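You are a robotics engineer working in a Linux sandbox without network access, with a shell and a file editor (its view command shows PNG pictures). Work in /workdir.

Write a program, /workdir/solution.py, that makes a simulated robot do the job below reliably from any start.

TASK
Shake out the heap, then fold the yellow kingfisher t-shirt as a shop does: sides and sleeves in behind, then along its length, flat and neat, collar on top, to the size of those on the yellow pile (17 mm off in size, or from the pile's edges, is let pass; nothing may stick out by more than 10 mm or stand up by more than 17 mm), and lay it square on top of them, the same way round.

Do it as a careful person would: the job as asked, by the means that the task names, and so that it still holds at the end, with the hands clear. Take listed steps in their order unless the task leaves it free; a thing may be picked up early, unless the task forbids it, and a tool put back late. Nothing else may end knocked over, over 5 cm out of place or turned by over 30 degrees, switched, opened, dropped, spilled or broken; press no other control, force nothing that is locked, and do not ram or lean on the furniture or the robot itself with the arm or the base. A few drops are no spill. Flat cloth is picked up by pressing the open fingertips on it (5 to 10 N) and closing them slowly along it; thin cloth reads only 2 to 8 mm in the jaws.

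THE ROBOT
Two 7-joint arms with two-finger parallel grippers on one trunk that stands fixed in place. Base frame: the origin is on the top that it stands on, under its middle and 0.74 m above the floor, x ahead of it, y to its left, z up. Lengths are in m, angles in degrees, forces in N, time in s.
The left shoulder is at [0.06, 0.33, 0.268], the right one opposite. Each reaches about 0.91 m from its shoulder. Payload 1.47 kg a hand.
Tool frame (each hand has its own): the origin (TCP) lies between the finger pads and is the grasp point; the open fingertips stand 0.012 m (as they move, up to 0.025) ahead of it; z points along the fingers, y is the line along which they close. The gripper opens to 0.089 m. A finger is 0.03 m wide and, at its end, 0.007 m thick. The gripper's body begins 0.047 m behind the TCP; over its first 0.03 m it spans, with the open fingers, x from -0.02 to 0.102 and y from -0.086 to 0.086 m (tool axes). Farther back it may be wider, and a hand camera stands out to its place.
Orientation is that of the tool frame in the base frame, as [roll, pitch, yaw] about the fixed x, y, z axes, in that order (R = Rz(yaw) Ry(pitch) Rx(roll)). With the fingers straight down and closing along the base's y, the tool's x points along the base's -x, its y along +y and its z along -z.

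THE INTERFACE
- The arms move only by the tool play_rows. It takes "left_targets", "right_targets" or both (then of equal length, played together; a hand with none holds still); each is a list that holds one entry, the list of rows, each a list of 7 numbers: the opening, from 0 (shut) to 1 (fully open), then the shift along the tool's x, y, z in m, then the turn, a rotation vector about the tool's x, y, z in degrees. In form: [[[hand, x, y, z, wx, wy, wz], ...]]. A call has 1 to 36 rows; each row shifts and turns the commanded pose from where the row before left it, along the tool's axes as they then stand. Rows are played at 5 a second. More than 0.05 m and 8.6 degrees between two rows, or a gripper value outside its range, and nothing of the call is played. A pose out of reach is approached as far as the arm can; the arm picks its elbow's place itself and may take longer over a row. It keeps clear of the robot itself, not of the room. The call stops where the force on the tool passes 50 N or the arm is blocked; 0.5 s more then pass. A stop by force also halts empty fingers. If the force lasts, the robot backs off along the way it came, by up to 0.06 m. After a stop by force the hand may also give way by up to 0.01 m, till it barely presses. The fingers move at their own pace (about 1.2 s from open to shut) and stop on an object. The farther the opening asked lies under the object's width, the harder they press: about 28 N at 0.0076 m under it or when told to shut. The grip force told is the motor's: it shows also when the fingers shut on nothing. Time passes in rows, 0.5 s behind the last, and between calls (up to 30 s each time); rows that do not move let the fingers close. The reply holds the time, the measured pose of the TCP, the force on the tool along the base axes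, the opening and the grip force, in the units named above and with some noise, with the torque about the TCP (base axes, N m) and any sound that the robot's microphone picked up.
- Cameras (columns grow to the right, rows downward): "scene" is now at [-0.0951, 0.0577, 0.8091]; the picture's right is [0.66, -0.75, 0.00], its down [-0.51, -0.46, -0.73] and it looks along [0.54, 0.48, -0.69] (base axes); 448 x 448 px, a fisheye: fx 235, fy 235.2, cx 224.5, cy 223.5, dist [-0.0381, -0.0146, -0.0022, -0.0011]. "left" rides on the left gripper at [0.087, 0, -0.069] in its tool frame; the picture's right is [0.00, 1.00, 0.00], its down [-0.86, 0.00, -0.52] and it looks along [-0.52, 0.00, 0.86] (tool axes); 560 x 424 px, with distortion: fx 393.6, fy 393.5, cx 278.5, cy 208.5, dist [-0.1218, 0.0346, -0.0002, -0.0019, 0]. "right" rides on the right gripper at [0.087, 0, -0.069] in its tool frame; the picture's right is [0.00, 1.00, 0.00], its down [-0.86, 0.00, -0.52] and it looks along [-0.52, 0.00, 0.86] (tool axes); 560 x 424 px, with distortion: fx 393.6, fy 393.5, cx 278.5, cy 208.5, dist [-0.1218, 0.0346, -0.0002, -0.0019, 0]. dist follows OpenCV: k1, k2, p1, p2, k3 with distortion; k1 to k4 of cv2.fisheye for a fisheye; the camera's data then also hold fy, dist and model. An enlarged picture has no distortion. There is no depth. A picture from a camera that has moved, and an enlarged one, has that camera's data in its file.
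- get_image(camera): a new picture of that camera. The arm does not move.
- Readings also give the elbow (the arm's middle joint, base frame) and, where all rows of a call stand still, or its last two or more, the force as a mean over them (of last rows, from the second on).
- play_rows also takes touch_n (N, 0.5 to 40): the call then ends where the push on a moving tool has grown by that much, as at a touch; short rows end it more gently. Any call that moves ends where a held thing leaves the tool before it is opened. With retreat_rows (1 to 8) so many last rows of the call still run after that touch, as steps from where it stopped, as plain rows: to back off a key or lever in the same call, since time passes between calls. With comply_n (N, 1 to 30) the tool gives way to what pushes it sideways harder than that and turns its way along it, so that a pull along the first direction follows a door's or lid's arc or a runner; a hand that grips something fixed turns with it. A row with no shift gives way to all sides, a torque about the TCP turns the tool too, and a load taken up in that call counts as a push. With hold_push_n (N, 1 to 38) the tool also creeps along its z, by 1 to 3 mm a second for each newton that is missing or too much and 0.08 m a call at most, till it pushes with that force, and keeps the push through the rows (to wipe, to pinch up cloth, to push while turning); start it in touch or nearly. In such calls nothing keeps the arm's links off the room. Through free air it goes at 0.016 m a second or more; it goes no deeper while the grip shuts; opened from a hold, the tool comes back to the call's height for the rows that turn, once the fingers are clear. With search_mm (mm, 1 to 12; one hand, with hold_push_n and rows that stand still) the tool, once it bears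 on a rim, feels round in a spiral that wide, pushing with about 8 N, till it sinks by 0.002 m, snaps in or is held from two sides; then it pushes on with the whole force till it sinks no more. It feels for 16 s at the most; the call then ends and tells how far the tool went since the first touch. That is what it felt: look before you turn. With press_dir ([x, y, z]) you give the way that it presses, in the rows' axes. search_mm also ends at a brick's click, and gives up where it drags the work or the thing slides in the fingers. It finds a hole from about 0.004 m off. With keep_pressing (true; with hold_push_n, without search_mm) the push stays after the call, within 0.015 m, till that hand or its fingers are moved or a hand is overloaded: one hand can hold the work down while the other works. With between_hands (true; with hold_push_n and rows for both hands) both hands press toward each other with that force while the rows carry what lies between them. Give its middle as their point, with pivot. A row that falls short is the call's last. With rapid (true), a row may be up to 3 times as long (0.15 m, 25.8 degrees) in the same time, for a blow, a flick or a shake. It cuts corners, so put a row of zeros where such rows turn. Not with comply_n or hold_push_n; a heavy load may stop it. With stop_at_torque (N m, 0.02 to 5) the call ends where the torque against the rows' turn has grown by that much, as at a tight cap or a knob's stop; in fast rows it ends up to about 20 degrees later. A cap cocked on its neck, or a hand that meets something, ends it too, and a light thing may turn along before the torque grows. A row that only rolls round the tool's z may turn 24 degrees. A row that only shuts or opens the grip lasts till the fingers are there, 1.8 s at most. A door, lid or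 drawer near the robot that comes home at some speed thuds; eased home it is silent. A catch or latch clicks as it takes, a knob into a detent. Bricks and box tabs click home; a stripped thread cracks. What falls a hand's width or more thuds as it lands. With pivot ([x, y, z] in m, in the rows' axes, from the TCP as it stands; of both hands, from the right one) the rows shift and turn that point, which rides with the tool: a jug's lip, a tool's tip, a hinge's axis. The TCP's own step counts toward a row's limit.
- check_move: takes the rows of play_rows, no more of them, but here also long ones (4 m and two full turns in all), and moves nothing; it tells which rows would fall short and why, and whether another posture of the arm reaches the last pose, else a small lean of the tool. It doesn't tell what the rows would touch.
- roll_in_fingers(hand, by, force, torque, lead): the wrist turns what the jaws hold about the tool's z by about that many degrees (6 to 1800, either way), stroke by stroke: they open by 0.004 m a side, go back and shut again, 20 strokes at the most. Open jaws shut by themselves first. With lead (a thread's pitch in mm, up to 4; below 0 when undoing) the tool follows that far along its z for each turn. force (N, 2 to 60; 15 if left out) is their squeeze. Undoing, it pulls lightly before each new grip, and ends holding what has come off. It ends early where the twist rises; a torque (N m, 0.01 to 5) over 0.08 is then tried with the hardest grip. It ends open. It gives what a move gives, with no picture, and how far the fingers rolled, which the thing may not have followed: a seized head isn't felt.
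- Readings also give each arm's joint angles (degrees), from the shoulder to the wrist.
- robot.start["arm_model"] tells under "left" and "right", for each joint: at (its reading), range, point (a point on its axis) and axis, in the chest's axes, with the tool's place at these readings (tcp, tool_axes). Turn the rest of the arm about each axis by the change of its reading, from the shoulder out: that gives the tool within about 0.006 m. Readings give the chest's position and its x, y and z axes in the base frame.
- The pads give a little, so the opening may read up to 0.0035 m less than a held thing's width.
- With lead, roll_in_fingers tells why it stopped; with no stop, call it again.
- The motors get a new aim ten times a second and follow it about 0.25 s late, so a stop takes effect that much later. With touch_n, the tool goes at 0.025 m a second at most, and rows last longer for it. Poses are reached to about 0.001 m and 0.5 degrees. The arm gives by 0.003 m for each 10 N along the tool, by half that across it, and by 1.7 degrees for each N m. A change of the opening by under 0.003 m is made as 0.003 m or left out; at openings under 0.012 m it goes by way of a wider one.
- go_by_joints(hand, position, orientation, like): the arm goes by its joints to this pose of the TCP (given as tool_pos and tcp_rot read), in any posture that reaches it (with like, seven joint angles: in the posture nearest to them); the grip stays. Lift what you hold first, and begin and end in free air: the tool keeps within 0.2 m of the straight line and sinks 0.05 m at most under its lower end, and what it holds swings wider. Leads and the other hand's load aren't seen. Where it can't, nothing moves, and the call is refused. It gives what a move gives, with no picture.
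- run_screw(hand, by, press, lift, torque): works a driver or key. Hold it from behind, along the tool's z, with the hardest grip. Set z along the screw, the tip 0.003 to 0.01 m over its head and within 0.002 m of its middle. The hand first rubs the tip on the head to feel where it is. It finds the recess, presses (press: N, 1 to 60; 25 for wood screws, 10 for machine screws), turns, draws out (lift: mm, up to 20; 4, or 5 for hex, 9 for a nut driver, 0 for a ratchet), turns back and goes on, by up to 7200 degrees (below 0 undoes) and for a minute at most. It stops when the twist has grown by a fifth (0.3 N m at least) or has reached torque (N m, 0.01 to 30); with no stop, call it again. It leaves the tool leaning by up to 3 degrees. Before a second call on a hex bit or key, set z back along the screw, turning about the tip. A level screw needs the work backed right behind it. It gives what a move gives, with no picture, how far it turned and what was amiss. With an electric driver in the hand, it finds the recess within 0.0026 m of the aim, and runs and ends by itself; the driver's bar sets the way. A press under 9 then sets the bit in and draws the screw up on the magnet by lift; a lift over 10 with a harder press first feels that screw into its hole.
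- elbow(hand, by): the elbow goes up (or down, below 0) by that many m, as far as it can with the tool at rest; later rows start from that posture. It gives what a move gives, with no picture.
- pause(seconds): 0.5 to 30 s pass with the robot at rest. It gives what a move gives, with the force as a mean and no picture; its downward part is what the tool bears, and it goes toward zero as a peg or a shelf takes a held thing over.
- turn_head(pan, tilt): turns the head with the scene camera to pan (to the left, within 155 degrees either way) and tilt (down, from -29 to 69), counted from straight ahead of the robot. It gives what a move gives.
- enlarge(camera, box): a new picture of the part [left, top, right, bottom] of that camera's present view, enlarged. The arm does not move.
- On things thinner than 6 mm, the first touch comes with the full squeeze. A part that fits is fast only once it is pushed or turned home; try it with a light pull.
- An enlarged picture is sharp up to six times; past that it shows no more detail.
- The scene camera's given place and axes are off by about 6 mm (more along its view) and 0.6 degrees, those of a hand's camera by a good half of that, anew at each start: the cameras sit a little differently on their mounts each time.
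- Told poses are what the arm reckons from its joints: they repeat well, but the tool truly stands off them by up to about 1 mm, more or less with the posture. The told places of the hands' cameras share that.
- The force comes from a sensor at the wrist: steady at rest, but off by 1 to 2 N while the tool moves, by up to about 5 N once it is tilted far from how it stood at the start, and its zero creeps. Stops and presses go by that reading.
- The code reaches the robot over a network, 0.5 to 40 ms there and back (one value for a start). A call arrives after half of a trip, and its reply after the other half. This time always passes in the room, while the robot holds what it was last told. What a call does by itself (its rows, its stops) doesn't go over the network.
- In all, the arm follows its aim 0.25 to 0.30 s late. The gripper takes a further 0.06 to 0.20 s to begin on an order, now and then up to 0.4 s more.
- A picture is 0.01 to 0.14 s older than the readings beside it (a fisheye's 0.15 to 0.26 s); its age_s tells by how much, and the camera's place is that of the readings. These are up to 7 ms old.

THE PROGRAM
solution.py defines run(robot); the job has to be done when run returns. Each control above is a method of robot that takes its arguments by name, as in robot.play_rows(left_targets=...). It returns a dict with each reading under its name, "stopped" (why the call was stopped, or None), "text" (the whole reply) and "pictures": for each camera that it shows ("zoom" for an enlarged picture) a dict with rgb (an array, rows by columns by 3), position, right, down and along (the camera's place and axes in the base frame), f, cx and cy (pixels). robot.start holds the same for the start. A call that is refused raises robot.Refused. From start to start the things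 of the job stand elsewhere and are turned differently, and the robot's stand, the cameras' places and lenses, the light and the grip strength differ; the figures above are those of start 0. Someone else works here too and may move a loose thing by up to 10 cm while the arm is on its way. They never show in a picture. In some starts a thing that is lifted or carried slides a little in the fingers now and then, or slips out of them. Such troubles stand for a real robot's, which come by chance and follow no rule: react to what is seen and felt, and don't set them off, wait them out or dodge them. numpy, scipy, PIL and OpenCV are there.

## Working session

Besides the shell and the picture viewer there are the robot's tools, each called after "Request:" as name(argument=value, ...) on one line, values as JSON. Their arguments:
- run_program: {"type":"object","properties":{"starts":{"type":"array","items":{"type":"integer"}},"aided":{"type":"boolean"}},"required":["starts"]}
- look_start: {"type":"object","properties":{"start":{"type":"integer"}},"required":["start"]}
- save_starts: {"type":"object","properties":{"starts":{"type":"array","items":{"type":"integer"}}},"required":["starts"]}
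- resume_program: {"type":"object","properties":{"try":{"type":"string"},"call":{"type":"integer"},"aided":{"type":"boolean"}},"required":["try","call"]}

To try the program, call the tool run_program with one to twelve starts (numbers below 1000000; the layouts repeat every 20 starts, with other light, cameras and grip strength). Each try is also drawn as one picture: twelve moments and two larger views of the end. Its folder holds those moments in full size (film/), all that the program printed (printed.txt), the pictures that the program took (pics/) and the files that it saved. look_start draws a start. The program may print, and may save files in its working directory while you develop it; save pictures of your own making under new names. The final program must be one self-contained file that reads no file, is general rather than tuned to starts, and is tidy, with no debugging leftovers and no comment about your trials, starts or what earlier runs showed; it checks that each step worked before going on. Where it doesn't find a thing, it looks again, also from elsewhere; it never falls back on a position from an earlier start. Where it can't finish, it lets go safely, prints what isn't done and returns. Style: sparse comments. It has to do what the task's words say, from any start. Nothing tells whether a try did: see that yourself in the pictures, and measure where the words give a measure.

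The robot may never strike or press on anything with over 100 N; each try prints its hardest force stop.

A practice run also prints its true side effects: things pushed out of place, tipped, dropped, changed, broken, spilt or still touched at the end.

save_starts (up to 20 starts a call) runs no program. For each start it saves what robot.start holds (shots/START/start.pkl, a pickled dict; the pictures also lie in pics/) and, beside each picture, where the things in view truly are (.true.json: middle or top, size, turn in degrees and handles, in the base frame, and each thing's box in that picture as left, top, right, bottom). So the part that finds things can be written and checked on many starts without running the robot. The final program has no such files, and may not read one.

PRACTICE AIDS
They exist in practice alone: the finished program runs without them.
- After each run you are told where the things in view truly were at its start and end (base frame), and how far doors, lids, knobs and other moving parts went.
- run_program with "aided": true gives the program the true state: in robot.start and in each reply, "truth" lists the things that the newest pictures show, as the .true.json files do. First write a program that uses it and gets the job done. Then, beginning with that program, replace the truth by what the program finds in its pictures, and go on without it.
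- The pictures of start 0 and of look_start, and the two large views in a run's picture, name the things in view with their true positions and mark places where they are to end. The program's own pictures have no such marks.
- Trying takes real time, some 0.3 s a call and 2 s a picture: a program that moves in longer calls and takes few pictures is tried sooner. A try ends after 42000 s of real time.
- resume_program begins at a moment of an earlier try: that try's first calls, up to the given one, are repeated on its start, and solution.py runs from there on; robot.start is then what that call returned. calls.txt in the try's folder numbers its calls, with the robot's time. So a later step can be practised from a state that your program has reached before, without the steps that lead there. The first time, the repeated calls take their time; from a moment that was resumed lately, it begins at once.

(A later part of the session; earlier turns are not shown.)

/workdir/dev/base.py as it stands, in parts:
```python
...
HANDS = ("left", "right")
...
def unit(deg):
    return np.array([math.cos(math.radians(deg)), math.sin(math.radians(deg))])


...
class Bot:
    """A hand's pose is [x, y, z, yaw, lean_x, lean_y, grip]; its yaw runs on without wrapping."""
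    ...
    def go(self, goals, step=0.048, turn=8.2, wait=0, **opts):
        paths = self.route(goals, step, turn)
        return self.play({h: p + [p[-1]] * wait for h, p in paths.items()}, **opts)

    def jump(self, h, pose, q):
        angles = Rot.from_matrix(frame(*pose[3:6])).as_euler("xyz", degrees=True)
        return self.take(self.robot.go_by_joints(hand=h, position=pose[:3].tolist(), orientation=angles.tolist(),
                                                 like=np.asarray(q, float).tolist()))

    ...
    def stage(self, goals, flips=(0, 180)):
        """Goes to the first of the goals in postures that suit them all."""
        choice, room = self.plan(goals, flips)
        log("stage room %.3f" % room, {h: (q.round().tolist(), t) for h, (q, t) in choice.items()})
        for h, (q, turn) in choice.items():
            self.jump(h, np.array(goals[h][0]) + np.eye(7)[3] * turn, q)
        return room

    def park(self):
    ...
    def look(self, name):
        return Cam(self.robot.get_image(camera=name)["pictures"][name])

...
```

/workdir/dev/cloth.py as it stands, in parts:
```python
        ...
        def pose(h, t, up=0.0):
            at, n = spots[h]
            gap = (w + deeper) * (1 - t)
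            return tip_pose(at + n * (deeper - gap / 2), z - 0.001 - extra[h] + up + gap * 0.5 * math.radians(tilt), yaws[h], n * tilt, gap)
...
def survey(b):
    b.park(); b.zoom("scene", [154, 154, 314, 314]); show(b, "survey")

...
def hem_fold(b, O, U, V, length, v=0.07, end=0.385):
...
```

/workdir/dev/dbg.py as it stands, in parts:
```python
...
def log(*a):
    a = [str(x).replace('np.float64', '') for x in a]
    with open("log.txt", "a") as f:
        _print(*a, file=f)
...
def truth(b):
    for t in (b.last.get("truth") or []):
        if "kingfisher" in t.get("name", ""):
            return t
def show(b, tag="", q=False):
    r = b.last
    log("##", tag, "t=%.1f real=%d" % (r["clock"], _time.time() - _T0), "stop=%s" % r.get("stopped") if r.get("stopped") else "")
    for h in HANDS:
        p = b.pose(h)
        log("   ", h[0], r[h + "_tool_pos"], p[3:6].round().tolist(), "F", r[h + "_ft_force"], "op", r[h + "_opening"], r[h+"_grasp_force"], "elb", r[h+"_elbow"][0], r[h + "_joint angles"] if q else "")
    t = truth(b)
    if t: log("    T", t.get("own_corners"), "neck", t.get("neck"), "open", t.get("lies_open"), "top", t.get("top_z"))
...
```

```bash
cd /workdir && cat dev/cloth.py dev/e13.py dev/e2.py dev/mk.sh dev/last.sh dev/tools.py dev/fake.py
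```

```text
FULL = 0.0887
JAW = 0.03
OTHER = {"left": "right", "right": "left"}
UP, YAW, GRIP = np.eye(7)[2], np.eye(7)[3], np.eye(7)[6]

def tip_pose(xy, z, yaw, lean=(0, 0), w=0.0):
    p = np.r_[xy, z] - TIP * frame(yaw, *lean)[:, 2]
    return np.r_[p, yaw, lean, w / FULL]

def approach(pose):
    far = P([max(pose[0], 0.22), pose[1] * (0.6 if pose[0] < 0.2 else 1)], max(0.15, pose[2] + 0.08), pose[3], (0, 0), JAW / FULL)
    return [far, np.r_[pose[:2], pose[2] + 0.05, pose[3:6], JAW / FULL]]

def edge_pinch(b, spots, z=0.0, w=JAW, pics=False, tilt=3.0):
    """spots: hand -> (place of the inner finger's face, inward direction); the hands stand above them."""
    yaws = {h: nearest(heading(spots[h][1]) + 90, b.pose(h)[3], 180) for h in spots}
    todo = list(spots)
    for deeper in (0, 0.005, 0.011):
        def pose(h, t, up=0.0):
            at, n = spots[h]
            gap = (w + deeper) * (1 - t)
            return tip_pose(at + n * (deeper - gap / 2), z - 0.001 - extra[h] + up + gap * 0.5 * math.radians(tilt), yaws[h], n * tilt, gap)
        extra = dict.fromkeys(todo, 0.0)
        b.go({h: [pose(h, 0, 0.03), pose(h, 0, 0.016)] for h in todo})
        b.go({h: pose(h, 0) for h in todo}, step=0.008); show(b, "pressed")
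        if pics:
            for h in todo: b.look(h)
        extra = {h: np.clip((7 - b.force(h)[2]) / 2500, -0.012, 0.004) for h in todo}
        b.play({h: [pose(h, t) for t in np.r_[np.arange(0, 9) / 8, 1]] for h in todo}); show(b, "shut")
        todo = [h for h in todo if b.opening(h) < 0.001]
        if not todo:
            return True
        log("MISS", todo)
        b.go({h: b.pose(h) + 0.025 * UP for h in todo})
    return False

def keys(b):
    t = truth(b); c = np.array(t["own_corners"])[:, :2]; N = np.array(t["neck"])[:2]
    O = c[:2].mean(0); U = (N - O) / np.linalg.norm(N - O); V = np.array([-U[1], U[0]])
    hem = sorted(c[:2], key=lambda p: -p @ V); cuff = sorted(c[2:], key=lambda p: -p @ V)
    log("keys", O.round(3), round(heading(U), 1), "len %.3f" % np.linalg.norm(N - O), [(round((p - O) @ U, 3), round((p - O) @ V, 3)) for p in hem + cuff])
    return O, U, V, dict(zip((1, -1), hem)), dict(zip((1, -1), cuff)), N

def survey(b):
    b.park(); b.zoom("scene", [154, 154, 314, 314]); show(b, "survey")

def hem_lay(b):
    t = truth(b); c = np.array(t["own_corners"])[:2, :2]; c = c[np.argsort(-c[:, 1])]
    V = (c[0] - c[1]) / np.linalg.norm(c[0] - c[1]); U = np.array([V[1], -V[0]])
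    spots = {h: (c[i] + 0.013 * U - SIDE[h] * 0.017 * V, U) for i, h in enumerate(HANDS)}
    w = np.linalg.norm(c[0] - c[1]) / 2 - 0.017; yc = -0.02
    def path(h):
        y = yc + w * SIDE[h]
        return [P(spots[h][0], 0.1, 180 + 90 * SIDE[h], (0, 0), 0.34), P(z=0.025), P(z=0.08), P([0.45, y], 0.5, lean=(10, 0)), P([0.56, y], 0.45, lean=(20, 0)), P([0.35, y], 0.24, lean=(0, 0)), P([0.135, y], 0.03, lean=(-35, 0))]
    b.stage({h: path(h) for h in HANDS}, (0,))
    assert edge_pinch(b, spots)
    b.go({h: path(h)[2:] for h in HANDS}, step=0.04); show(b, "hem laid")
    b.go({h: P(grip=0.34) for h in HANDS}, wait=1)
    b.go({h: [P(z=0.12), P([0.3, 0.2 * SIDE[h]], 0.2, lean=(0, 0))] for h in HANDS})

def splay(b):
    O, U, V, hem, cuff, N = keys(b)
    S = lambda u, v: N + u * U + v * V
    spots = {h: (S(-0.052, 0.148 * SIDE[h]), -unit(heading(U) + 28 * SIDE[h])) for h in HANDS}
    def path(h):
        s = SIDE[h]
        return [P(spots[h][0], 0.1, 180 + heading(U) + 118 * s, (0, 0), 0.34), P(z=0.025), P(S(-0.094, 0.15 * s), 0.16), P(S(-0.084, 0.155 * s), 0.12), P(S(-0.059, 0.09 * s), 0.04), P(S(-0.049, 0.152 * s), 0.035)]
    b.stage({h: path(h) for h in HANDS}, (0,))
    assert edge_pinch(b, spots)
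    b.go({h: path(h)[2:] for h in HANDS}, step=0.03); show(b, "splayed")
    b.go({h: P(grip=0.34) for h in HANDS}, wait=1)
    b.go({h: P(b.pos(h)[:2] + 0.02 * U, 0.1) for h in HANDS})

def pat(b, places, yaw, z, clear, w=0.025):
    """places: hand -> points."""
    b.go({h: [tip_pose(p, t, nearest(yaw[h], b.pose(h)[3], 180), w=w) for p in ps for t in (clear, clear - 0.001, z, z, clear)] for h, ps in places.items()}, step=0.045); show(b, "patted")

def pat_sleeves(b):
    O, U, V, hem, cuff, N = keys(b)
    places = {h: [N + u * U + v * SIDE[h] * V for u, v in ((-0.065, 0.16), (-0.10, 0.165), (-0.135, 0.17), (-0.09, 0.205), (-0.12, 0.205))] for h in HANDS}
    yaw = {h: 180 + heading(U) + 25 * SIDE[h] for h in HANDS}
    b.stage({h: [tip_pose(places[h][0], z, yaw[h]) for z in (0.1, 0)] for h in HANDS}, (0,))
    pat(b, places, yaw, 0.002, 0.035, 0.012)
    b.go({h: P(z=0.12) for h in HANDS})

def hem_fold(b, O, U, V, length, v=0.07, end=0.385):
    spots = {h: (O + 0.015 * U + SIDE[h] * v * V, U) for h in HANDS}
    r = (end - 0.03) / 2
    def path(h, ts):
        yaw = 180 + heading(U) + 90 * SIDE[h]
        return [tip_pose(spots[h][0] + U * r * (1 - math.cos(math.pi * t)), 0.002 + 0.68 * r * math.sin(math.pi * t) + 0.022 * min(1, 2 * t), yaw, -25 * t * U) for t in ts]
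    b.stage({h: approach(path(h, [0])[0]) + path(h, (0, .25, .5, .75, 1)) for h in HANDS}, (0,))
    assert edge_pinch(b, spots, pics=True)
    rows = {h: path(h, np.arange(1, 21) / 20) for h in HANDS}
    b.play(rows); show(b, "hem folded")
    b.play({h: [rows[h][-1] + np.r_[U * d, z, 0, 0, 0, g] for d, z, g in ((0.005, 0.001, 0.12), (0.01, 0.002, 0.24), (0.015, 0.003, 0.34), (0.022, 0.004, 0.34), (0.03, 0.01, 0.34), (0.035, 0.04, 0.34), (0.035, 0.08, 0.34))] for h in HANDS}); show(b, "released")

def side_fold(b, s, O, U, V, hem, cuff, flat, half=0.0945, top=0.014):
    """hem, cuff: (place, inward direction) of the two pinches."""
    near = "left" if s > 0 else "right"
    spots = {OTHER[near]: hem, near: cuff}
    def paths(lean, ts):
        out = {}
        for h, (at, n) in spots.items():
            at = flat if h == near else at
            u, v0 = (at - O) @ U, s * (at - O) @ V
            r = v0 - half - (0.014 if h == near else 0.0)
            yaw = nearest(heading(n) + 90, 180, 180)
            skew = nearest(heading(n) - heading(-s * V), 0)
            rows = []
            for t in ts:
                v = v0 - r * (1 - math.cos(math.pi * t))
                z = 0.72 * r * math.sin(math.pi * t) + (top if h == near else 0.010) * min(1, 2 * t) + 0.002
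                rows.append(tip_pose(O + u * U + s * v * V, z, yaw - 2 * skew * t, s * V * lean[h] * t))
            out[h] = rows
        return out
    for ln in ((25, 12), (25, 0), (12, 0), (0, 0)):
        lean = {near: ln[0], OTHER[near]: ln[1]}
        goals = {h: approach(p[0]) + p for h, p in paths(lean, (0, .25, .5, .75, 1)).items()}
        room = b.plan(goals)[1]; log("lean", ln, room)
        if room > 0.015: break
    b.stage(goals)
    assert edge_pinch(b, spots, pics=True)
    rows = paths(lean, np.r_[0, np.arange(0, 13) / 12])
    flip = {h: YAW * 180 * round((b.pose(h)[3] - rows[h][0][3]) / 180) for h in HANDS}
    b.play({h: [p + flip[h] for p in rows[h]] for h in HANDS}); show(b, "folded")
    b.look(near)
    inw = {h: np.r_[spots[h][1] - 2 * (spots[h][1] @ U) * U, 0, 0, 0, 0, 0] for h in HANDS}
    b.play({h: [rows[h][-1] + flip[h] + inw[h] * d + UP * z + GRIP * g for d, z, g in ((0.005, 0.001, 0.12), (0.01, 0.002, 0.24), (0.015, 0.003, 0.34), (0.022, 0.004, 0.34), (0.03, 0.008, 0.34), (0.035, 0.04, 0.34), (0.035, 0.07, 0.34))] for h in HANDS}); show(b, "released")
    b.look(near)
    N = O + 0.421 * U
    b.go({OTHER[near]: P([0.25, -0.2 * s], 0.2, lean=(0, 0)), near: P(lean=(0, 0))})
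    pat(b, {near: [N + u * U + s * v * V for u, v in ((-0.045, 0.07), (-0.08, 0.07), (-0.115, 0.07), (-0.065, 0.025), (-0.10, 0.025), (-0.135, 0.025), (-0.085, -0.02), (-0.12, -0.02))]}, {near: 180 + heading(U)}, 0.004 if s < 0 else 0.006, 0.045, 0.015)

def run(robot):
    b = Bot(robot); show(b, "start", True)
    pat_sleeves(b); survey(b)
    O, U, V, hem, cuff, N = keys(b)
    for s in (-1, 1):
        O_, U_, V_, hem, cuff, N_ = keys(b)
        n = -unit(heading(U) + s * 120); e = np.array([-n[1], n[0]]); e = -e if e @ U > 0 else e
        side_fold(b, s, O, U, V, (hem[s] + 0.018 * U - 0.014 * s * V, -s * V), (cuff[s] + 0.014 * n + 0.012 * e, n), N - 0.089 * U + s * 0.226 * V, top=0.010 if s < 0 else 0.018)
        survey(b)
    t = truth(b); O = O + U * ((np.array(t["own_corners"])[:2, :2].mean(0) - O) @ U)
    hem_fold(b, O, U, V, 0.42); survey(b)

def home(b):
    for h in HANDS:
        s = SIDE[h]
        b.take(b.robot.go_by_joints(hand=h, position=[0.42, 0.42 * s, 0.3], orientation=[180, 0, 0], like=[-14, -21, 0, 126, 0, 75, -14]))

def run(robot):
    b = Bot(robot); k = which(robot)
    robot.turn_head(pan=0, tilt=62)
    home(b); show(b, "home", True)
    b.zoom("scene", [104, 84, 344, 324])
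    near = np.array([0.203, 0.032]) if k in (1, 4) else np.array([0.193, 0.028])
    far = np.array([0.386, 0.150]) if k in (1, 4) else np.array([0.377, 0.148])
    g = 0.35
    yr, yl = {1: (135, 225), 4: (135, 225), 0: (135, 225), 2: (135,225)}[k]
    b.go({"right": P(near, 0.14, yr, grip=g), "left": P(far, 0.2, yl, grip=g)}); show(b, "above", True)
    b.go({"right": P(near, 0.04), "left": P(far, 0.04)}); show(b, "low")
    b.look("left"); b.look("right")
    if k in (1, 0):
        for h in HANDS:
            b.go({h: P(z=0.015)}, touch_n=4); show(b, "touch " + h)
        b.go({h: P() for h in HANDS}, wait=1); show(b, "still")
        b.play({h: [b.pose(h) * [1,1,1,1,1,1,0] + [0,0,0,0,0,0,x] for x in np.r_[np.linspace(g, 0, 6), 0]] for h in HANDS}, hold_push_n=7); show(b, "shut")
    else:
        b.go({h: P(z=0.0245) for h in HANDS}, step=0.008); show(b, "pressed")
        b.play({h: [b.pose(h) * [1,1,1,1,1,1,0] + [0,0,0,0,0,0,x] for x in np.r_[np.linspace(g, 0, 6), 0]] for h in HANDS}); show(b, "shut")
    b.look("left"); b.look("right")
    b.go({"right": [P(z=0.12), P([0.42, -0.20], 0.5, 90)], "left": [P(z=0.12), P([0.42, 0.20], 0.5, 270)]}); show(b, "lifted", True)
    b.zoom("scene", [104, 24, 344, 264])
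    for y in (0.225, 0.24, 0.25, 0.26, 0.27, 0.28):
        b.go({h: P([0.42, y * SIDE[h]]) for h in HANDS}); show(b, "stretch")
        if b.force("right")[1] - b.force("left")[1] > 3: break
    b.zoom("scene", [104, 24, 344, 264]); b.look("left")
    y = b.pos("left")[1] - 0.005
    if k in (1, 2):
        b.go({h: [P([0.66, y * SIDE[h]], 0.36, lean=(20, 0)), P([0.66, y * SIDE[h] - 0.03], 0.12), P([0.50, y * SIDE[h] - 0.05], 0.09, lean=(0, 0))] for h in HANDS}); show(b, "edge")
        b.zoom("scene", [104, 84, 344, 324])
        b.go({"left": P([0.2, y - 0.05], 0.06, lean=(0, 20)), "right": P([0.2, -y - 0.05], 0.06, lean=(-20, 0))}); show(b, "dragged", True)
    else:
        rows = {h: [P([0.42, y * SIDE[h]], z) for z in (0.38, 0.5, 0.5, 0.38, 0.5, 0.5)] for h in HANDS}
        b.go(rows, step=0.13, rapid=True); show(b, "shaken")
        b.zoom("scene", [104, 24, 344, 264])
        b.go({h: [P([0.25, y * SIDE[h] - 0.04], 0.5), P([0.25, y * SIDE[h] - 0.04], 0.36), P([0.52, y * SIDE[h] - 0.04], 0.04)] for h in HANDS}); show(b, "laid", True)
    b.zoom("scene", [104, 84, 344, 324])
    b.go({h: P(grip=0.4) for h in HANDS}, wait=2)
    b.go({h: [P(z=0.15), P([0.42, 0.45 * SIDE[h]], 0.3, lean=(0, 0))] for h in HANDS}); show(b, "off")
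    b.zoom("scene", [104, 84, 344, 324])
#!/bin/sh
cd /workdir; cat dev/base.py dev/arm.py dev/stage.py dev/dbg.py "$@" > solution.py; python3 -m py_compile solution.py
#!/bin/sh
cd /workdir; d=$(ls -d runs/* | tail -1); echo $d; cut -c1-${4:-170} $d/log.txt | grep -v "^    [lr] .*XXX"; python3 dev/mont.py $1 $2 $3 $(ls $d/pics/*.png | tail -n +2)
import sys, json, glob, os, pickle
sys.path.insert(0,'/workdir/dev')
from base import *
from mont import mont
def load(path):
    path=path[:-4] if path.endswith('.png') else path
    d=json.load(open(path+'.json')); d['rgb']=cv2.imread(path+'.png')[:,:,::-1].copy(); return Cam(d)
def ortho(cam,z=0.0,x=(0.0,0.6),y=(-0.45,0.6),res=0.001,grid=True):
    xs=np.arange(x[1],x[0],-res); ys=np.arange(y[1],y[0],-res)
    X,Y=np.meshgrid(xs,ys,indexing='ij'); uv=cam.project(np.stack([X,Y,np.full_like(X,z)],-1)).astype(np.float32)
    im=cv2.remap(cam.rgb[:,:,::-1].copy(),uv[...,0],uv[...,1],cv2.INTER_CUBIC)
    if grid:
        ov=im.copy()
        for gx in np.arange(np.ceil(x[0]*20)/20,x[1],0.05):
            r=int(round((x[1]-gx)/res)); cv2.line(ov,(0,r),(im.shape[1],r),(255,255,255),1); cv2.putText(im,'%.2f'%gx,(0,r-2),0,0.35,(255,255,255),1); cv2.putText(ov,'%.2f'%gx,(0,r-2),0,0.35,(255,255,255),1)
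        for gy in np.arange(np.ceil(y[0]*20)/20,y[1],0.05):
            c=int(round((y[1]-gy)/res)); cv2.line(ov,(c,0),(c,im.shape[0]),(255,255,255),1); cv2.putText(im,'%.2f'%gy,(c+1,im.shape[0]-3),0,0.35,(255,255,255),1); cv2.putText(ov,'%.2f'%gy,(c+1,im.shape[0]-3),0,0.35,(255,255,255),1)
        im=cv2.addWeighted(im,0.8,ov,0.2,0)
    return im
def dot(im,p,x=(0.0,0.6),y=(-0.45,0.6),res=0.001,col=(0,0,255),txt=None):
    c=(int(round((y[1]-p[1])/res)),int(round((x[1]-p[0])/res))); cv2.circle(im,c,3,col,-1)
    if txt: cv2.putText(im,txt,(c[0]+4,c[1]-4),0,0.45,col,1)
import pickle, importlib.util, sys
def sol():
    sp=importlib.util.spec_from_file_location('sol','/workdir/solution.py'); m=importlib.util.module_from_spec(sp); sp.loader.exec_module(m); m.log=print; return m
class R:
    start=pickle.load(open('/workdir/shots/1/start.pkl','rb'))
```

```bash
cd /workdir && cat runs/018_start0/log.txt | cut -c1-260 | tail -70; tail -15 runs/018_start0/calls.txt | cut -c1-200; ls runs/018_start0/pics runs/018_start0; cat shots/0/pics/*scene.true.json | head -120
```

```text
    l [0.5041, 0.1208, 0.0999] [297.0, -3.0, -2.0] F [0.0, -0.2, 0.3] op 0.0296 0.1 elb 0.1759 [22.6, 15.0, 1.8, 120.3, 2.9, 46.6, 139.1]
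    r [0.4989, -0.1812, 0.0996] [61.0, -3.0, 1.0] F [0.0, -0.1, 0.4] op 0.0299 0.1 elb 0.1608 [17.7, 10.8, 0.3, 126.1, 2.9, 45.4, 134.9]
    T [[0.118, -0.183, 0.011], [0.117, 0.135, 0.009], [0.437, 0.198, 0.008], [0.419, -0.234, 0.007]] neck [0.536, -0.029, 0.002] open 0.96 top 0.029
keys [ 0.118 -0.024] -0.7 len 0.419 [((-0.002), (0.159)), ((0.002), (-0.159)), ((0.317), (0.226)), ((0.304), (-0.206))]
stage room 0.066 {'left': ([26.0, 6.0, 0.0, 128.0, 0.0, 46.0, 50.0], (0.0)), 'right': ([19.0, 1.0, 0.0, 134.0, -0.0, 45.0, 45.0], (0.0))}
## patted t=105.3 real=264 
    l [0.4184, 0.1778, 0.06] [204.0, -0.0, 0.0] F [-0.3, 0.0, 0.1] op 0.0116 0.1 elb 0.1231 
    r [0.4142, -0.2327, 0.0604] [154.0, 0.0, 0.0] F [0.1, -0.1, -0.1] op 0.0122 0.0 elb 0.107 
    T [[0.118, -0.183, 0.011], [0.117, 0.135, 0.009], [0.438, 0.2, 0.008], [0.419, -0.246, 0.007]] neck [0.536, -0.029, 0.002] open 0.98 top 0.02
## survey t=110.5 real=268 
    l [0.3999, 0.4698, 0.2999] [180.0, -0.0, -0.0] F [-0.5, -0.2, 0.3] op 0.0116 0.0 elb 0.0051 
    r [0.3999, -0.4708, 0.3] [180.0, 0.0, 0.0] F [0.2, 0.0, -0.2] op 0.0122 0.1 elb 0.0051 
    T [[0.118, -0.183, 0.011], [0.117, 0.135, 0.009], [0.438, 0.2, 0.008], [0.419, -0.246, 0.007]] neck [0.536, -0.029, 0.002] open 0.98 top 0.02
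keys [ 0.118 -0.024] -0.7 len 0.419 [((-0.002), (0.159)), ((0.002), (-0.159)), ((0.318), (0.228)), ((0.304), (-0.218))]
keys [ 0.118 -0.024] -0.7 len 0.419 [((-0.002), (0.159)), ((0.002), (-0.159)), ((0.318), (0.228)), ((0.304), (-0.218))]
lean (25, 12) 0.020863628353532532
stage room 0.021 {'left': ([-3.0, 14.0, 75.0, 126.0, -17.0, 52.0, 82.0], (0.0)), 'right': ([11.0, -9.0, 0.0, 140.0, -0.0, 49.0, 42.0], (0.0))}
## pressed t=117.9 real=278 
    l [0.1354, -0.1863, 0.0263] [179.0, 0.0, 3.0] F [-0.2, 0.3, 4.6] op 0.0303 0.4 elb 0.2079 
    r [0.409, -0.2413, 0.0266] [149.0, 2.0, 3.0] F [0.0, -0.3, 2.8] op 0.0296 0.1 elb 0.131 
    T [[0.115, -0.187, 0.002], [0.117, 0.135, 0.009], [0.438, 0.2, 0.008], [0.419, -0.244, 0.003]] neck [0.536, -0.029, 0.002] open 0.98 top 0.02
## shut t=121.0 real=310 
    l [0.1356, -0.1726, 0.0269] [179.0, 0.0, 3.0] F [0.1, -2.0, 7.4] op 0.0037 7.4 elb 0.2059 
    r [0.4173, -0.2281, 0.0265] [149.0, 2.0, 3.0] F [-0.7, -1.5, 8.8] op 0.0037 27.6 elb 0.1369 
    T [[0.118, -0.172, 0.002], [0.117, 0.134, 0.009], [0.438, 0.2, 0.008], [0.426, -0.231, 0.001]] neck [0.536, -0.029, 0.002] open 0.96 top 0.018
## folded t=125.1 real=352 
    l [0.1378, -0.0624, 0.0359] [179.0, 0.0, -12.0] F [0.1, 0.0, 0.8] op 0.0031 6.7 elb 0.146 
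    r [0.4469, -0.0072, 0.0351] [210.0, -0.0, -25.0] F [0.6, -0.6, 1.2] op 0.0031 27.5 elb 0.2279 
    T [[0.12, -0.068, 0.011], [0.132, 0.12, 0.009], [0.444, 0.181, 0.009], [0.456, -0.013, 0.011]] neck [0.539, -0.053, 0.002] open 0.7 top 0.047
## released t=127.8 real=370 
    l [0.138, -0.0284, 0.1062] [179.0, -0.0, -12.0] F [-0.3, 0.0, 0.5] op 0.0309 0.1 elb 0.172 
    r [0.4299, 0.0216, 0.1045] [209.0, -1.0, -25.0] F [0.3, -0.7, 0.6] op 0.0299 0.0 elb 0.208 
    T [[0.119, -0.063, 0.017], [0.132, 0.12, 0.009], [0.444, 0.181, 0.009], [0.45, -0.011, 0.019]] neck [0.539, -0.052, 0.002] open 0.7 top 0.04
## patted t=139.8 real=430 
    l [0.2501, 0.2, 0.2005] [180.0, 0.0, 0.0] F [-0.3, -0.1, 0.3] op 0.0309 0.0 elb 0.1071 
    r [0.418, -0.0088, 0.0682] [179.0, -0.0, -0.0] F [-0.2, 0.2, 0.3] op 0.015 0.1 elb 0.1731 
    T [[0.119, -0.062, 0.017], [0.132, 0.12, 0.009], [0.445, 0.181, 0.009], [0.459, -0.021, 0.016]] neck [0.542, -0.051, 0.002] open 0.71 top 0.029
## survey t=146.3 real=437 
    l [0.3997, 0.4699, 0.3001] [180.0, 0.0, 0.0] F [-0.2, -0.3, 0.2] op 0.0309 0.1 elb 0.004 
    r [0.4001, -0.4697, 0.3005] [180.0, -0.0, -0.0] F [-0.1, -0.2, -0.1] op 0.015 0.2 elb 0.005 
    T [[0.119, -0.062, 0.017], [0.132, 0.12, 0.009], [0.445, 0.181, 0.009], [0.459, -0.021, 0.016]] neck [0.542, -0.051, 0.002] open 0.71 top 0.029
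keys [0.126 0.029] -10.9 len 0.424 [((-0.011), (0.091)), ((0.011), (-0.091)), ((0.285), (0.21)), ((0.337), (0.014))]
lean (25, 12) 0.006985169151394837
lean (25, 0) 0.04806847320209886
stage room 0.048 {'left': ([19.0, -5.0, 0.0, 136.0, 0.0, 49.0, 48.0], (0.0)), 'right': ([43.0, -3.0, 25.0, 134.0, 2.0, 49.0, 67.0], (0.0))}
## pressed t=154.1 real=450 
    l [0.4344, 0.1761, 0.0271] [209.0, 1.0, -3.0] F [-0.5, 0.7, 4.1] op 0.0309 0.1 elb 0.1559 
    r [0.1511, 0.1228, 0.0262] [179.0, -0.0, -3.0] F [0.0, -0.3, 2.9] op 0.0296 0.0 elb 0.135 
    T [[0.119, -0.062, 0.017], [0.132, 0.12, 0.009], [0.444, 0.18, 0.002], [0.459, -0.021, 0.016]] neck [0.541, -0.051, 0.002] open 0.71 top 0.029
## shut t=157.2 real=480 
    l [0.4436, 0.1623, 0.0275] [209.0, 1.0, -3.0] F [-0.8, 0.9, 9.4] op 0.0037 27.6 elb 0.163 
    r [0.1514, 0.1101, 0.0268] [179.0, -0.0, -3.0] F [-0.1, 1.5, 7.3] op 0.0024 7.6 elb 0.1311 
    T [[0.118, -0.059, 0.017], [0.133, 0.111, 0.013], [0.453, 0.168, 0.001], [0.459, -0.021, 0.016]] neck [0.541, -0.051, 0.002] open 0.69 top 0.029
## folded t=160.7 real=510 
    l [0.4473, -0.0483, 0.043] [149.0, 1.0, 25.0] F [-0.2, -0.4, 0.3] op 0.0037 28.0 elb 0.2301 
    r [0.1498, 0.034, 0.0375] [179.0, 0.0, 0.0] F [0.1, 0.0, 0.3] op 0.0024 7.7 elb 0.0919 
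    T [[0.131, -0.052, 0.017], [0.131, 0.035, 0.024], [0.462, -0.041, 0.017], [0.467, 0.008, 0.013]] neck [0.549, -0.019, 0.002] open 0.5 top 0.051
## released t=162.8 real=523 
    l [0.4286, -0.0776, 0.1124] [150.0, 0.0, 25.0] F [0.0, -0.2, 0.1] op 0.0303 0.1 elb 0.213 
    r [0.1481, -0.0006, 0.1061] [180.0, 0.0, 0.0] F [0.3, -0.2, 0.4] op 0.0303 0.0 elb 0.021 
    T [[0.131, -0.052, 0.017], [0.128, 0.023, 0.018], [0.45, -0.053, 0.023], [0.467, 0.008, 0.013]] neck [0.549, -0.019, 0.002] open 0.5 top 0.039
## patted t=174.7 real=571 
    l [0.4186, -0.0472, 0.0699] [179.0, -0.0, 0.0] F [0.0, 0.2, 0.0] op 0.0153 0.0 elb 0.187 
    r [0.2505, -0.2001, 0.2005] [180.0, -0.0, -0.0] F [0.4, -0.1, 0.2] op 0.0303 0.1 elb -0.0999 
    T [[0.131, -0.051, 0.017], [0.129, 0.025, 0.018], [0.437, -0.06, 0.02], [0.474, 0.003, 0.012]] neck [0.551, -0.021, 0.002] open 0.51 top 0.027
## survey t=180.2 real=574 
    l [0.4011, 0.4694, 0.3001] [180.0, 0.0, 0.0] F [-0.1, -0.2, 0.1] op 0.0153 0.1 elb 0.005 
    r [0.4, -0.469, 0.2999] [180.0, 0.0, 0.0] F [-0.2, 0.0, 0.4] op 0.0303 0.1 elb 0.0041 
    T [[0.131, -0.051, 0.017], [0.129, 0.025, 0.018], [0.437, -0.06, 0.02], [0.474, 0.003, 0.012]] neck [0.551, -0.021, 0.002] open 0.51 top 0.027
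stage room -0.016 {'left': ([37.0, -20.0, 25.0, 149.0, 11.0, 50.0, 143.0], (0.0)), 'right': ([35.0, -26.0, 25.0, 154.0, 14.0, 51.0, 139.0], (0.0))}
78 154.1 s play_rows
79 154.1 s get_image
80 154.1 s get_image
81 157.2 s play_rows
82 160.7 s play_rows
83 160.7 s get_image
84 162.8 s play_rows
85 162.8 s get_image
86 164.5 s play_rows
87 172.3 s play_rows
88 174.7 s play_rows
89 177.7 s go_by_joints
90 180.2 s go_by_joints
91 180.2 s enlarge
92 185.0 s go_by_joints
runs/018_start0:
calls.txt
film
film.png
log.txt
pics
printed.txt
solution.py

runs/018_start0/pics:
076_zoom.json
076_zoom.png
082_left.json
082_left.png
083_right.json
083_right.png
087_right.json
087_right.png
090_right.json
090_right.png
098_zoom.json
098_zoom.png
104_right.json
104_right.png
105_left.json
105_left.png
108_left.json
108_left.png
111_left.json
111_left.png
118_zoom.json
118_zoom.png
{"time_s": 0.0, "things": [{"name": "yellow kingfisher t-shirt", "centre": [0.281, 0.093, 0.032], "corners": [[0.398, 0.14, 0.008], [0.325, 0.191, 0.002], [0.181, 0.022, 0.004], [0.23, -0.008, 0.004]], "top_z": 0.111, "own_corners": [[0.285, 0.014, 0.001], [0.276, 0.086, 0.001], [0.379, 0.142, 0.001], [0.204, 0.038, 0.001]], "lies_open": 0.21, "neck": [0.303, 0.177, 0.005], "box": [262, 292, 313, 357]}, {"name": "folded yellow t-shirt", "centre": [0.368, 0.393, 0.043], "size": [0.189, 0.229, 0.021], "yaw": 86.0, "tilt": 0, "foot_top_z": [0.033, 0.054], "box": [237, 237, 270, 274]}, {"name": "folded yellow t-shirt", "centre": [0.358, 0.394, 0.022], "size": [0.189, 0.229, 0.021], "yaw": 84.0, "tilt": 0, "foot_top_z": [0.01, 0.034], "box": [254, 261, 269, 279]}, {"name": "shirt ware board", "centre": [0.363, 0.389, 0.006], "size": [0.27, 0.32, 0.012], "yaw": 85.0, "tilt": 0, "foot_top_z": [0.0, 0.012], "box": [228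, 232, 287, 314]}]}
```

```bash
cd /workdir && python3 dev/mont.py 4 480 400 $(ls runs/018_start0/pics/*.png); cat dev/mont.py
```

```text
import sys, cv2, numpy as np, glob, os
def mont(files, out, cols=3, w=560, h=424):
    ims=[]
    for f in files:
        im=cv2.imread(f) if isinstance(f,str) else f
        s=min(w/im.shape[1],h/im.shape[0]); im=cv2.resize(im,None,fx=s,fy=s,interpolation=cv2.INTER_AREA if s<1 else cv2.INTER_CUBIC)
        c=np.zeros((h,w,3),np.uint8); c[:im.shape[0],:im.shape[1]]=im[:h,:w]
        if isinstance(f,str):
            p=f.split('/'); lab=(p[-3][-11:]+' ' if len(p)>2 and p[-2] in('pics','film') else (p[-2][-11:]+' ' if len(p)>1 else ''))+p[-1][:-4]
            cv2.putText(c,lab,(3,13),0,0.42,(0,0,0),3); cv2.putText(c,lab,(3,13),0,0.42,(255,255,255),1)
        ims.append(c)
    while len(ims)%cols: ims.append(np.zeros((h,w,3),np.uint8))
    cv2.imwrite(out,np.vstack([np.hstack(ims[i:i+cols]) for i in range(0,len(ims),cols)]),[cv2.IMWRITE_JPEG_QUALITY,90])
if __name__=="__main__":
    cols,w,h=map(int,sys.argv[1:4]); mont(sys.argv[4:],'/workdir/tmp/m.jpg',cols,w,h)
```

View /workdir/tmp/m.jpg

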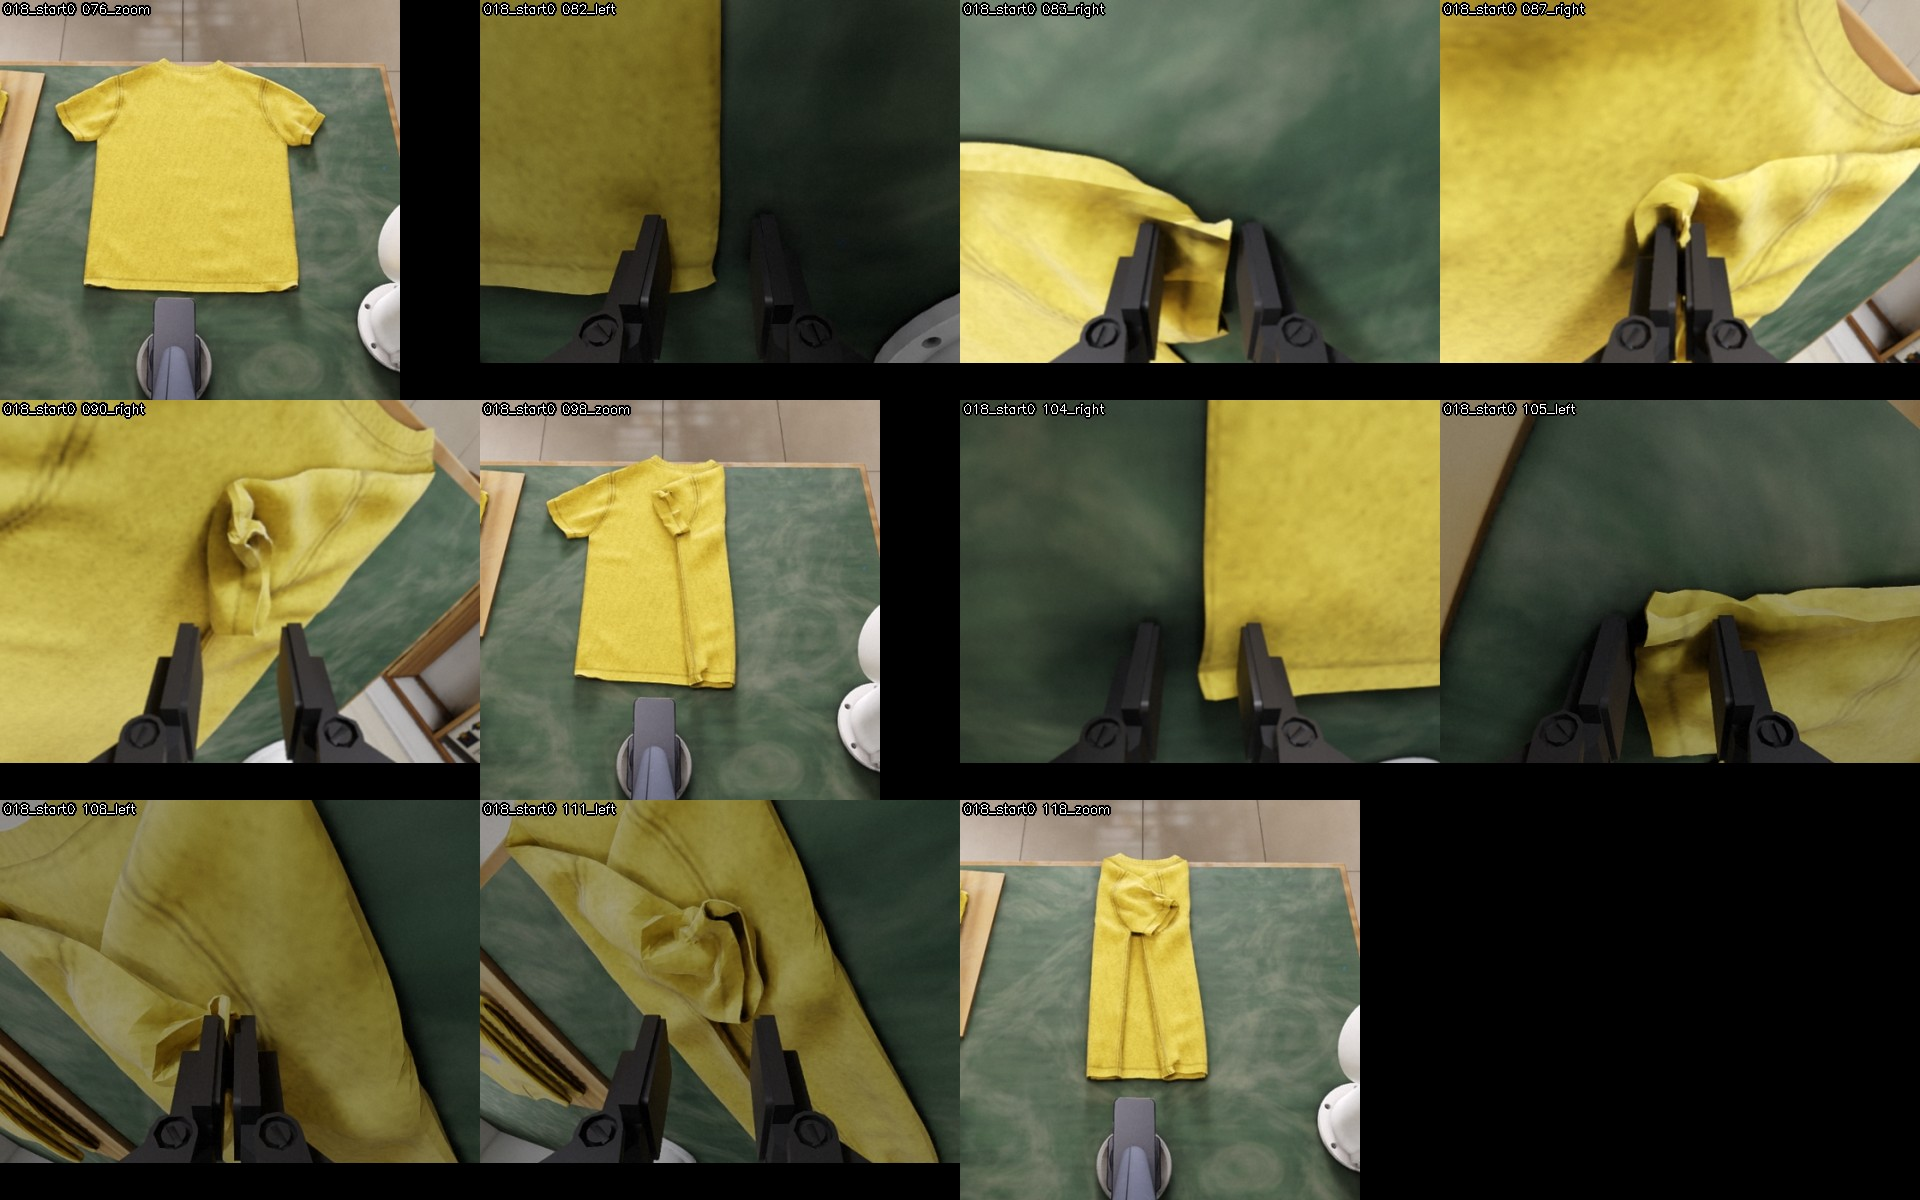

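View /workdir/start0/pics/000_scene.png

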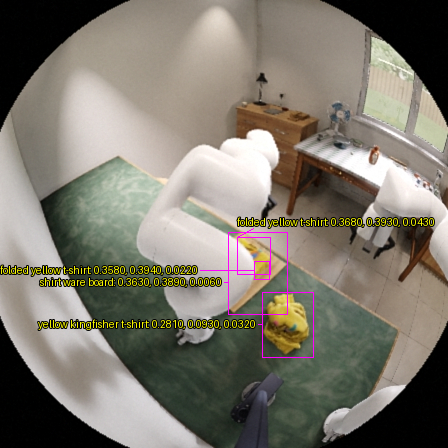

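```bash
cd /workdir && python3 - <<'E'
import re
s=open('dev/cloth.py').read()
s=s.replace("pose[1] * (0.6 if pose[0] < 0.2 else 1)]","np.clip(pose[1], -0.12, 0.12) if pose[0] < 0.2 else pose[1]]")
open('dev/cloth.py','w').write(s)
s=open('dev/base.py').read()
s=s.replace("""        for h, (q, turn) in choice.items():
            self.jump(h, np.array(goals[h][0]) + np.eye(7)[3] * turn, q)
        return room
""","""        todo = list(choice) * 2
        while todo:
            h = todo.pop(0)
            q, turn = choice[h]
            first = np.array(goals[h][0]) + np.eye(7)[3] * turn
            try:
                self.jump(h, first, q)
                todo = [k for k in todo if k != h]
            except self.robot.Refused as why:
                log("REFUSED", h, why)
                if h not in todo:
                    self.go({h: first})
        return room
""")
open('dev/base.py','w').write(s)
E
cat > dev/e14.py <<'E'

def run(robot):
    b = Bot(robot); show(b, "start", True)
    O = np.array([0.130, -0.014]); U = unit(-1.0); V = unit(89.0)
    hem_fold(b, O, U, V, 0.42, v=0.068, end=0.41)
    for h in HANDS: b.look(h)
    survey(b); log(truth(b))
E
dev/mk.sh dev/cloth.py dev/e14.py
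```

```text
(no output)
```

Request:
resume_program(try="runs/018_start0", call=91, aided=true)

```text
start 0: the program ran to its end; ended at 206 s after 14 calls; force stops 0; side effects: none; picture: runs/019_start0/film.png
truly, at the start (base frame, m): yellow kingfisher t-shirt middle [0.281, 0.093, 0.032], its own corners (two of the hem, then the upper outer ends) [[0.285, 0.014, 0.001], [0.276, 0.086, 0.001], [0.379, 0.142, 0.001], [0.204, 0.038, 0.001]], the middle of its top edge [0.303, 0.177, 0.005], 21% lying open; folded yellow t-shirt middle [0.368, 0.393, 0.043], turned 86.0 degrees; folded yellow t-shirt middle [0.358, 0.394, 0.022], turned 84.0 degrees; shirt ware board middle [0.363, 0.389, 0.006], turned 85.0 degrees
truly, at the end (base frame, m): yellow kingfisher t-shirt middle [0.44, -0.018, 0.013], its own corners (two of the hem, then the upper outer ends) [[0.539, -0.054, 0.008], [0.544, 0.018, 0.006], [0.446, -0.065, 0.014], [0.478, 0.003, 0.011]], the middle of its top edge [0.555, -0.021, 0.002], 27% lying open; folded yellow t-shirt middle [0.368, 0.393, 0.043], turned 86.0 degrees; folded yellow t-shirt middle [0.358, 0.394, 0.022], turned 84.0 degrees; shirt ware board middle [0.363, 0.389, 0.006], turned 85.0 degrees
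```

```bash
cd /workdir && dev/last.sh 3 560 424 420
```

```text
runs/019_start0
## start t=179.2 real=343 
    l [0.4008, 0.4692, 0.3] [180.0, 0.0, 0.0] F [-0.1, -0.2, 0.4] op 0.015 0.1 elb 0.0049 [-21.7, -21.6, -0.4, 126.4, -0.2, 75.1, -22.0]
    r [0.4009, -0.4707, 0.2999] [180.0, -0.0, -0.0] F [-0.1, 0.1, 0.0] op 0.0303 0.1 elb 0.0058 [-21.7, -21.3, -0.6, 126.2, -0.3, 75.3, -22.1]
    T [[0.133, -0.05, 0.017], [0.13, 0.027, 0.019], [0.444, -0.064, 0.016], [0.478, 0.003, 0.011]] neck [0.555, -0.021, 0.002] open 0.51 top 0.026
stage room 0.014 {'left': ([35.0, -26.0, 25.0, 153.0, 14.0, 51.0, 138.0], (0.0)), 'right': ([32.0, -32.0, 25.0, 157.0, 16.0, 53.0, 135.0], (0.0))}
## pressed t=190.1 real=358 
    l [0.1311, 0.052, 0.0272] [269.0, 3.0, -0.0] F [0.6, 1.0, 9.2] op 0.0299 1.2 elb 0.0229 
    r [0.1286, -0.0809, 0.0277] [89.0, 3.0, -0.0] F [0.9, -2.3, 8.3] op 0.0309 1.0 elb -0.0071 
    T [[0.132, -0.049, 0.013], [0.134, 0.027, 0.018], [0.444, -0.064, 0.016], [0.478, 0.003, 0.011]] neck [0.555, -0.021, 0.002] open 0.51 top 0.026
## shut t=192.7 real=387 
    l [0.1458, 0.0507, 0.028] [269.0, 3.0, -0.0] F [-2.7, 0.7, 10.3] op 0.0037 12.1 elb 0.03 
    r [0.1425, -0.0793, 0.0286] [89.0, 3.0, -0.0] F [-2.2, -0.1, 12.1] op 0.0041 3.7 elb -0.002 
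    T [[0.135, -0.049, 0.01], [0.144, 0.026, 0.02], [0.444, -0.064, 0.016], [0.478, 0.003, 0.011]] neck [0.555, -0.021, 0.002] open 0.5 top 0.026
## hem folded t=197.4 real=441 
    l [0.5375, 0.0458, 0.0475] [269.0, -25.0, 1.0] F [0.0, -0.4, 0.3] op 0.0037 11.6 elb 0.294 
    r [0.5344, -0.0881, 0.0454] [89.0, -25.0, 0.0] F [0.6, 0.6, 0.7] op 0.0024 28.4 elb 0.288 
    T [[0.539, -0.055, 0.011], [0.541, 0.025, 0.028], [0.447, -0.065, 0.014], [0.478, 0.003, 0.011]] neck [0.555, -0.021, 0.002] open 0.27 top 0.038
## released t=199.3 real=457 
    l [0.5713, 0.0472, 0.1261] [269.0, -25.0, 0.0] F [-0.5, 0.0, -0.7] op 0.0303 0.0 elb 0.3021 
    r [0.5693, -0.0892, 0.1256] [89.0, -25.0, 0.0] F [0.5, 0.8, 0.0] op 0.0303 0.1 elb 0.2919 
    T [[0.539, -0.054, 0.008], [0.544, 0.018, 0.006], [0.446, -0.065, 0.014], [0.478, 0.003, 0.011]] neck [0.555, -0.021, 0.002] open 0.27 top 0.037
## survey t=206.1 real=464 
    l [0.4001, 0.4694, 0.2998] [180.0, -0.0, 0.0] F [0.1, -0.2, 0.2] op 0.0303 0.1 elb 0.005 
    r [0.3997, -0.4698, 0.3002] [180.0, 0.0, 0.0] F [0.3, -0.3, 0.0] op 0.0303 0.0 elb 0.0051 
    T [[0.539, -0.054, 0.008], [0.544, 0.018, 0.006], [0.446, -0.065, 0.014], [0.478, 0.003, 0.011]] neck [0.555, -0.021, 0.002] open 0.27 top 0.037
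{'name': 'yellow kingfisher t-shirt', 'centre': [0.44, -0.018, 0.013], 'corners': [[0.552, 0.056, 0.011], [0.342, 0.068, 0.016], [0.342, -0.095, 0.01], [0.534, -0.115, 0.016]], 'top_z': 0.037, 'own_corners': [[0.539, -0.054, 0.008], [0.544, 0.018, 0.006], [0.446, -0.065, 0.014], [0.478, 0.003, 0.011]], 'lies_open': 0.27, 'neck': [0.555, -0.021, 0.002]}
```

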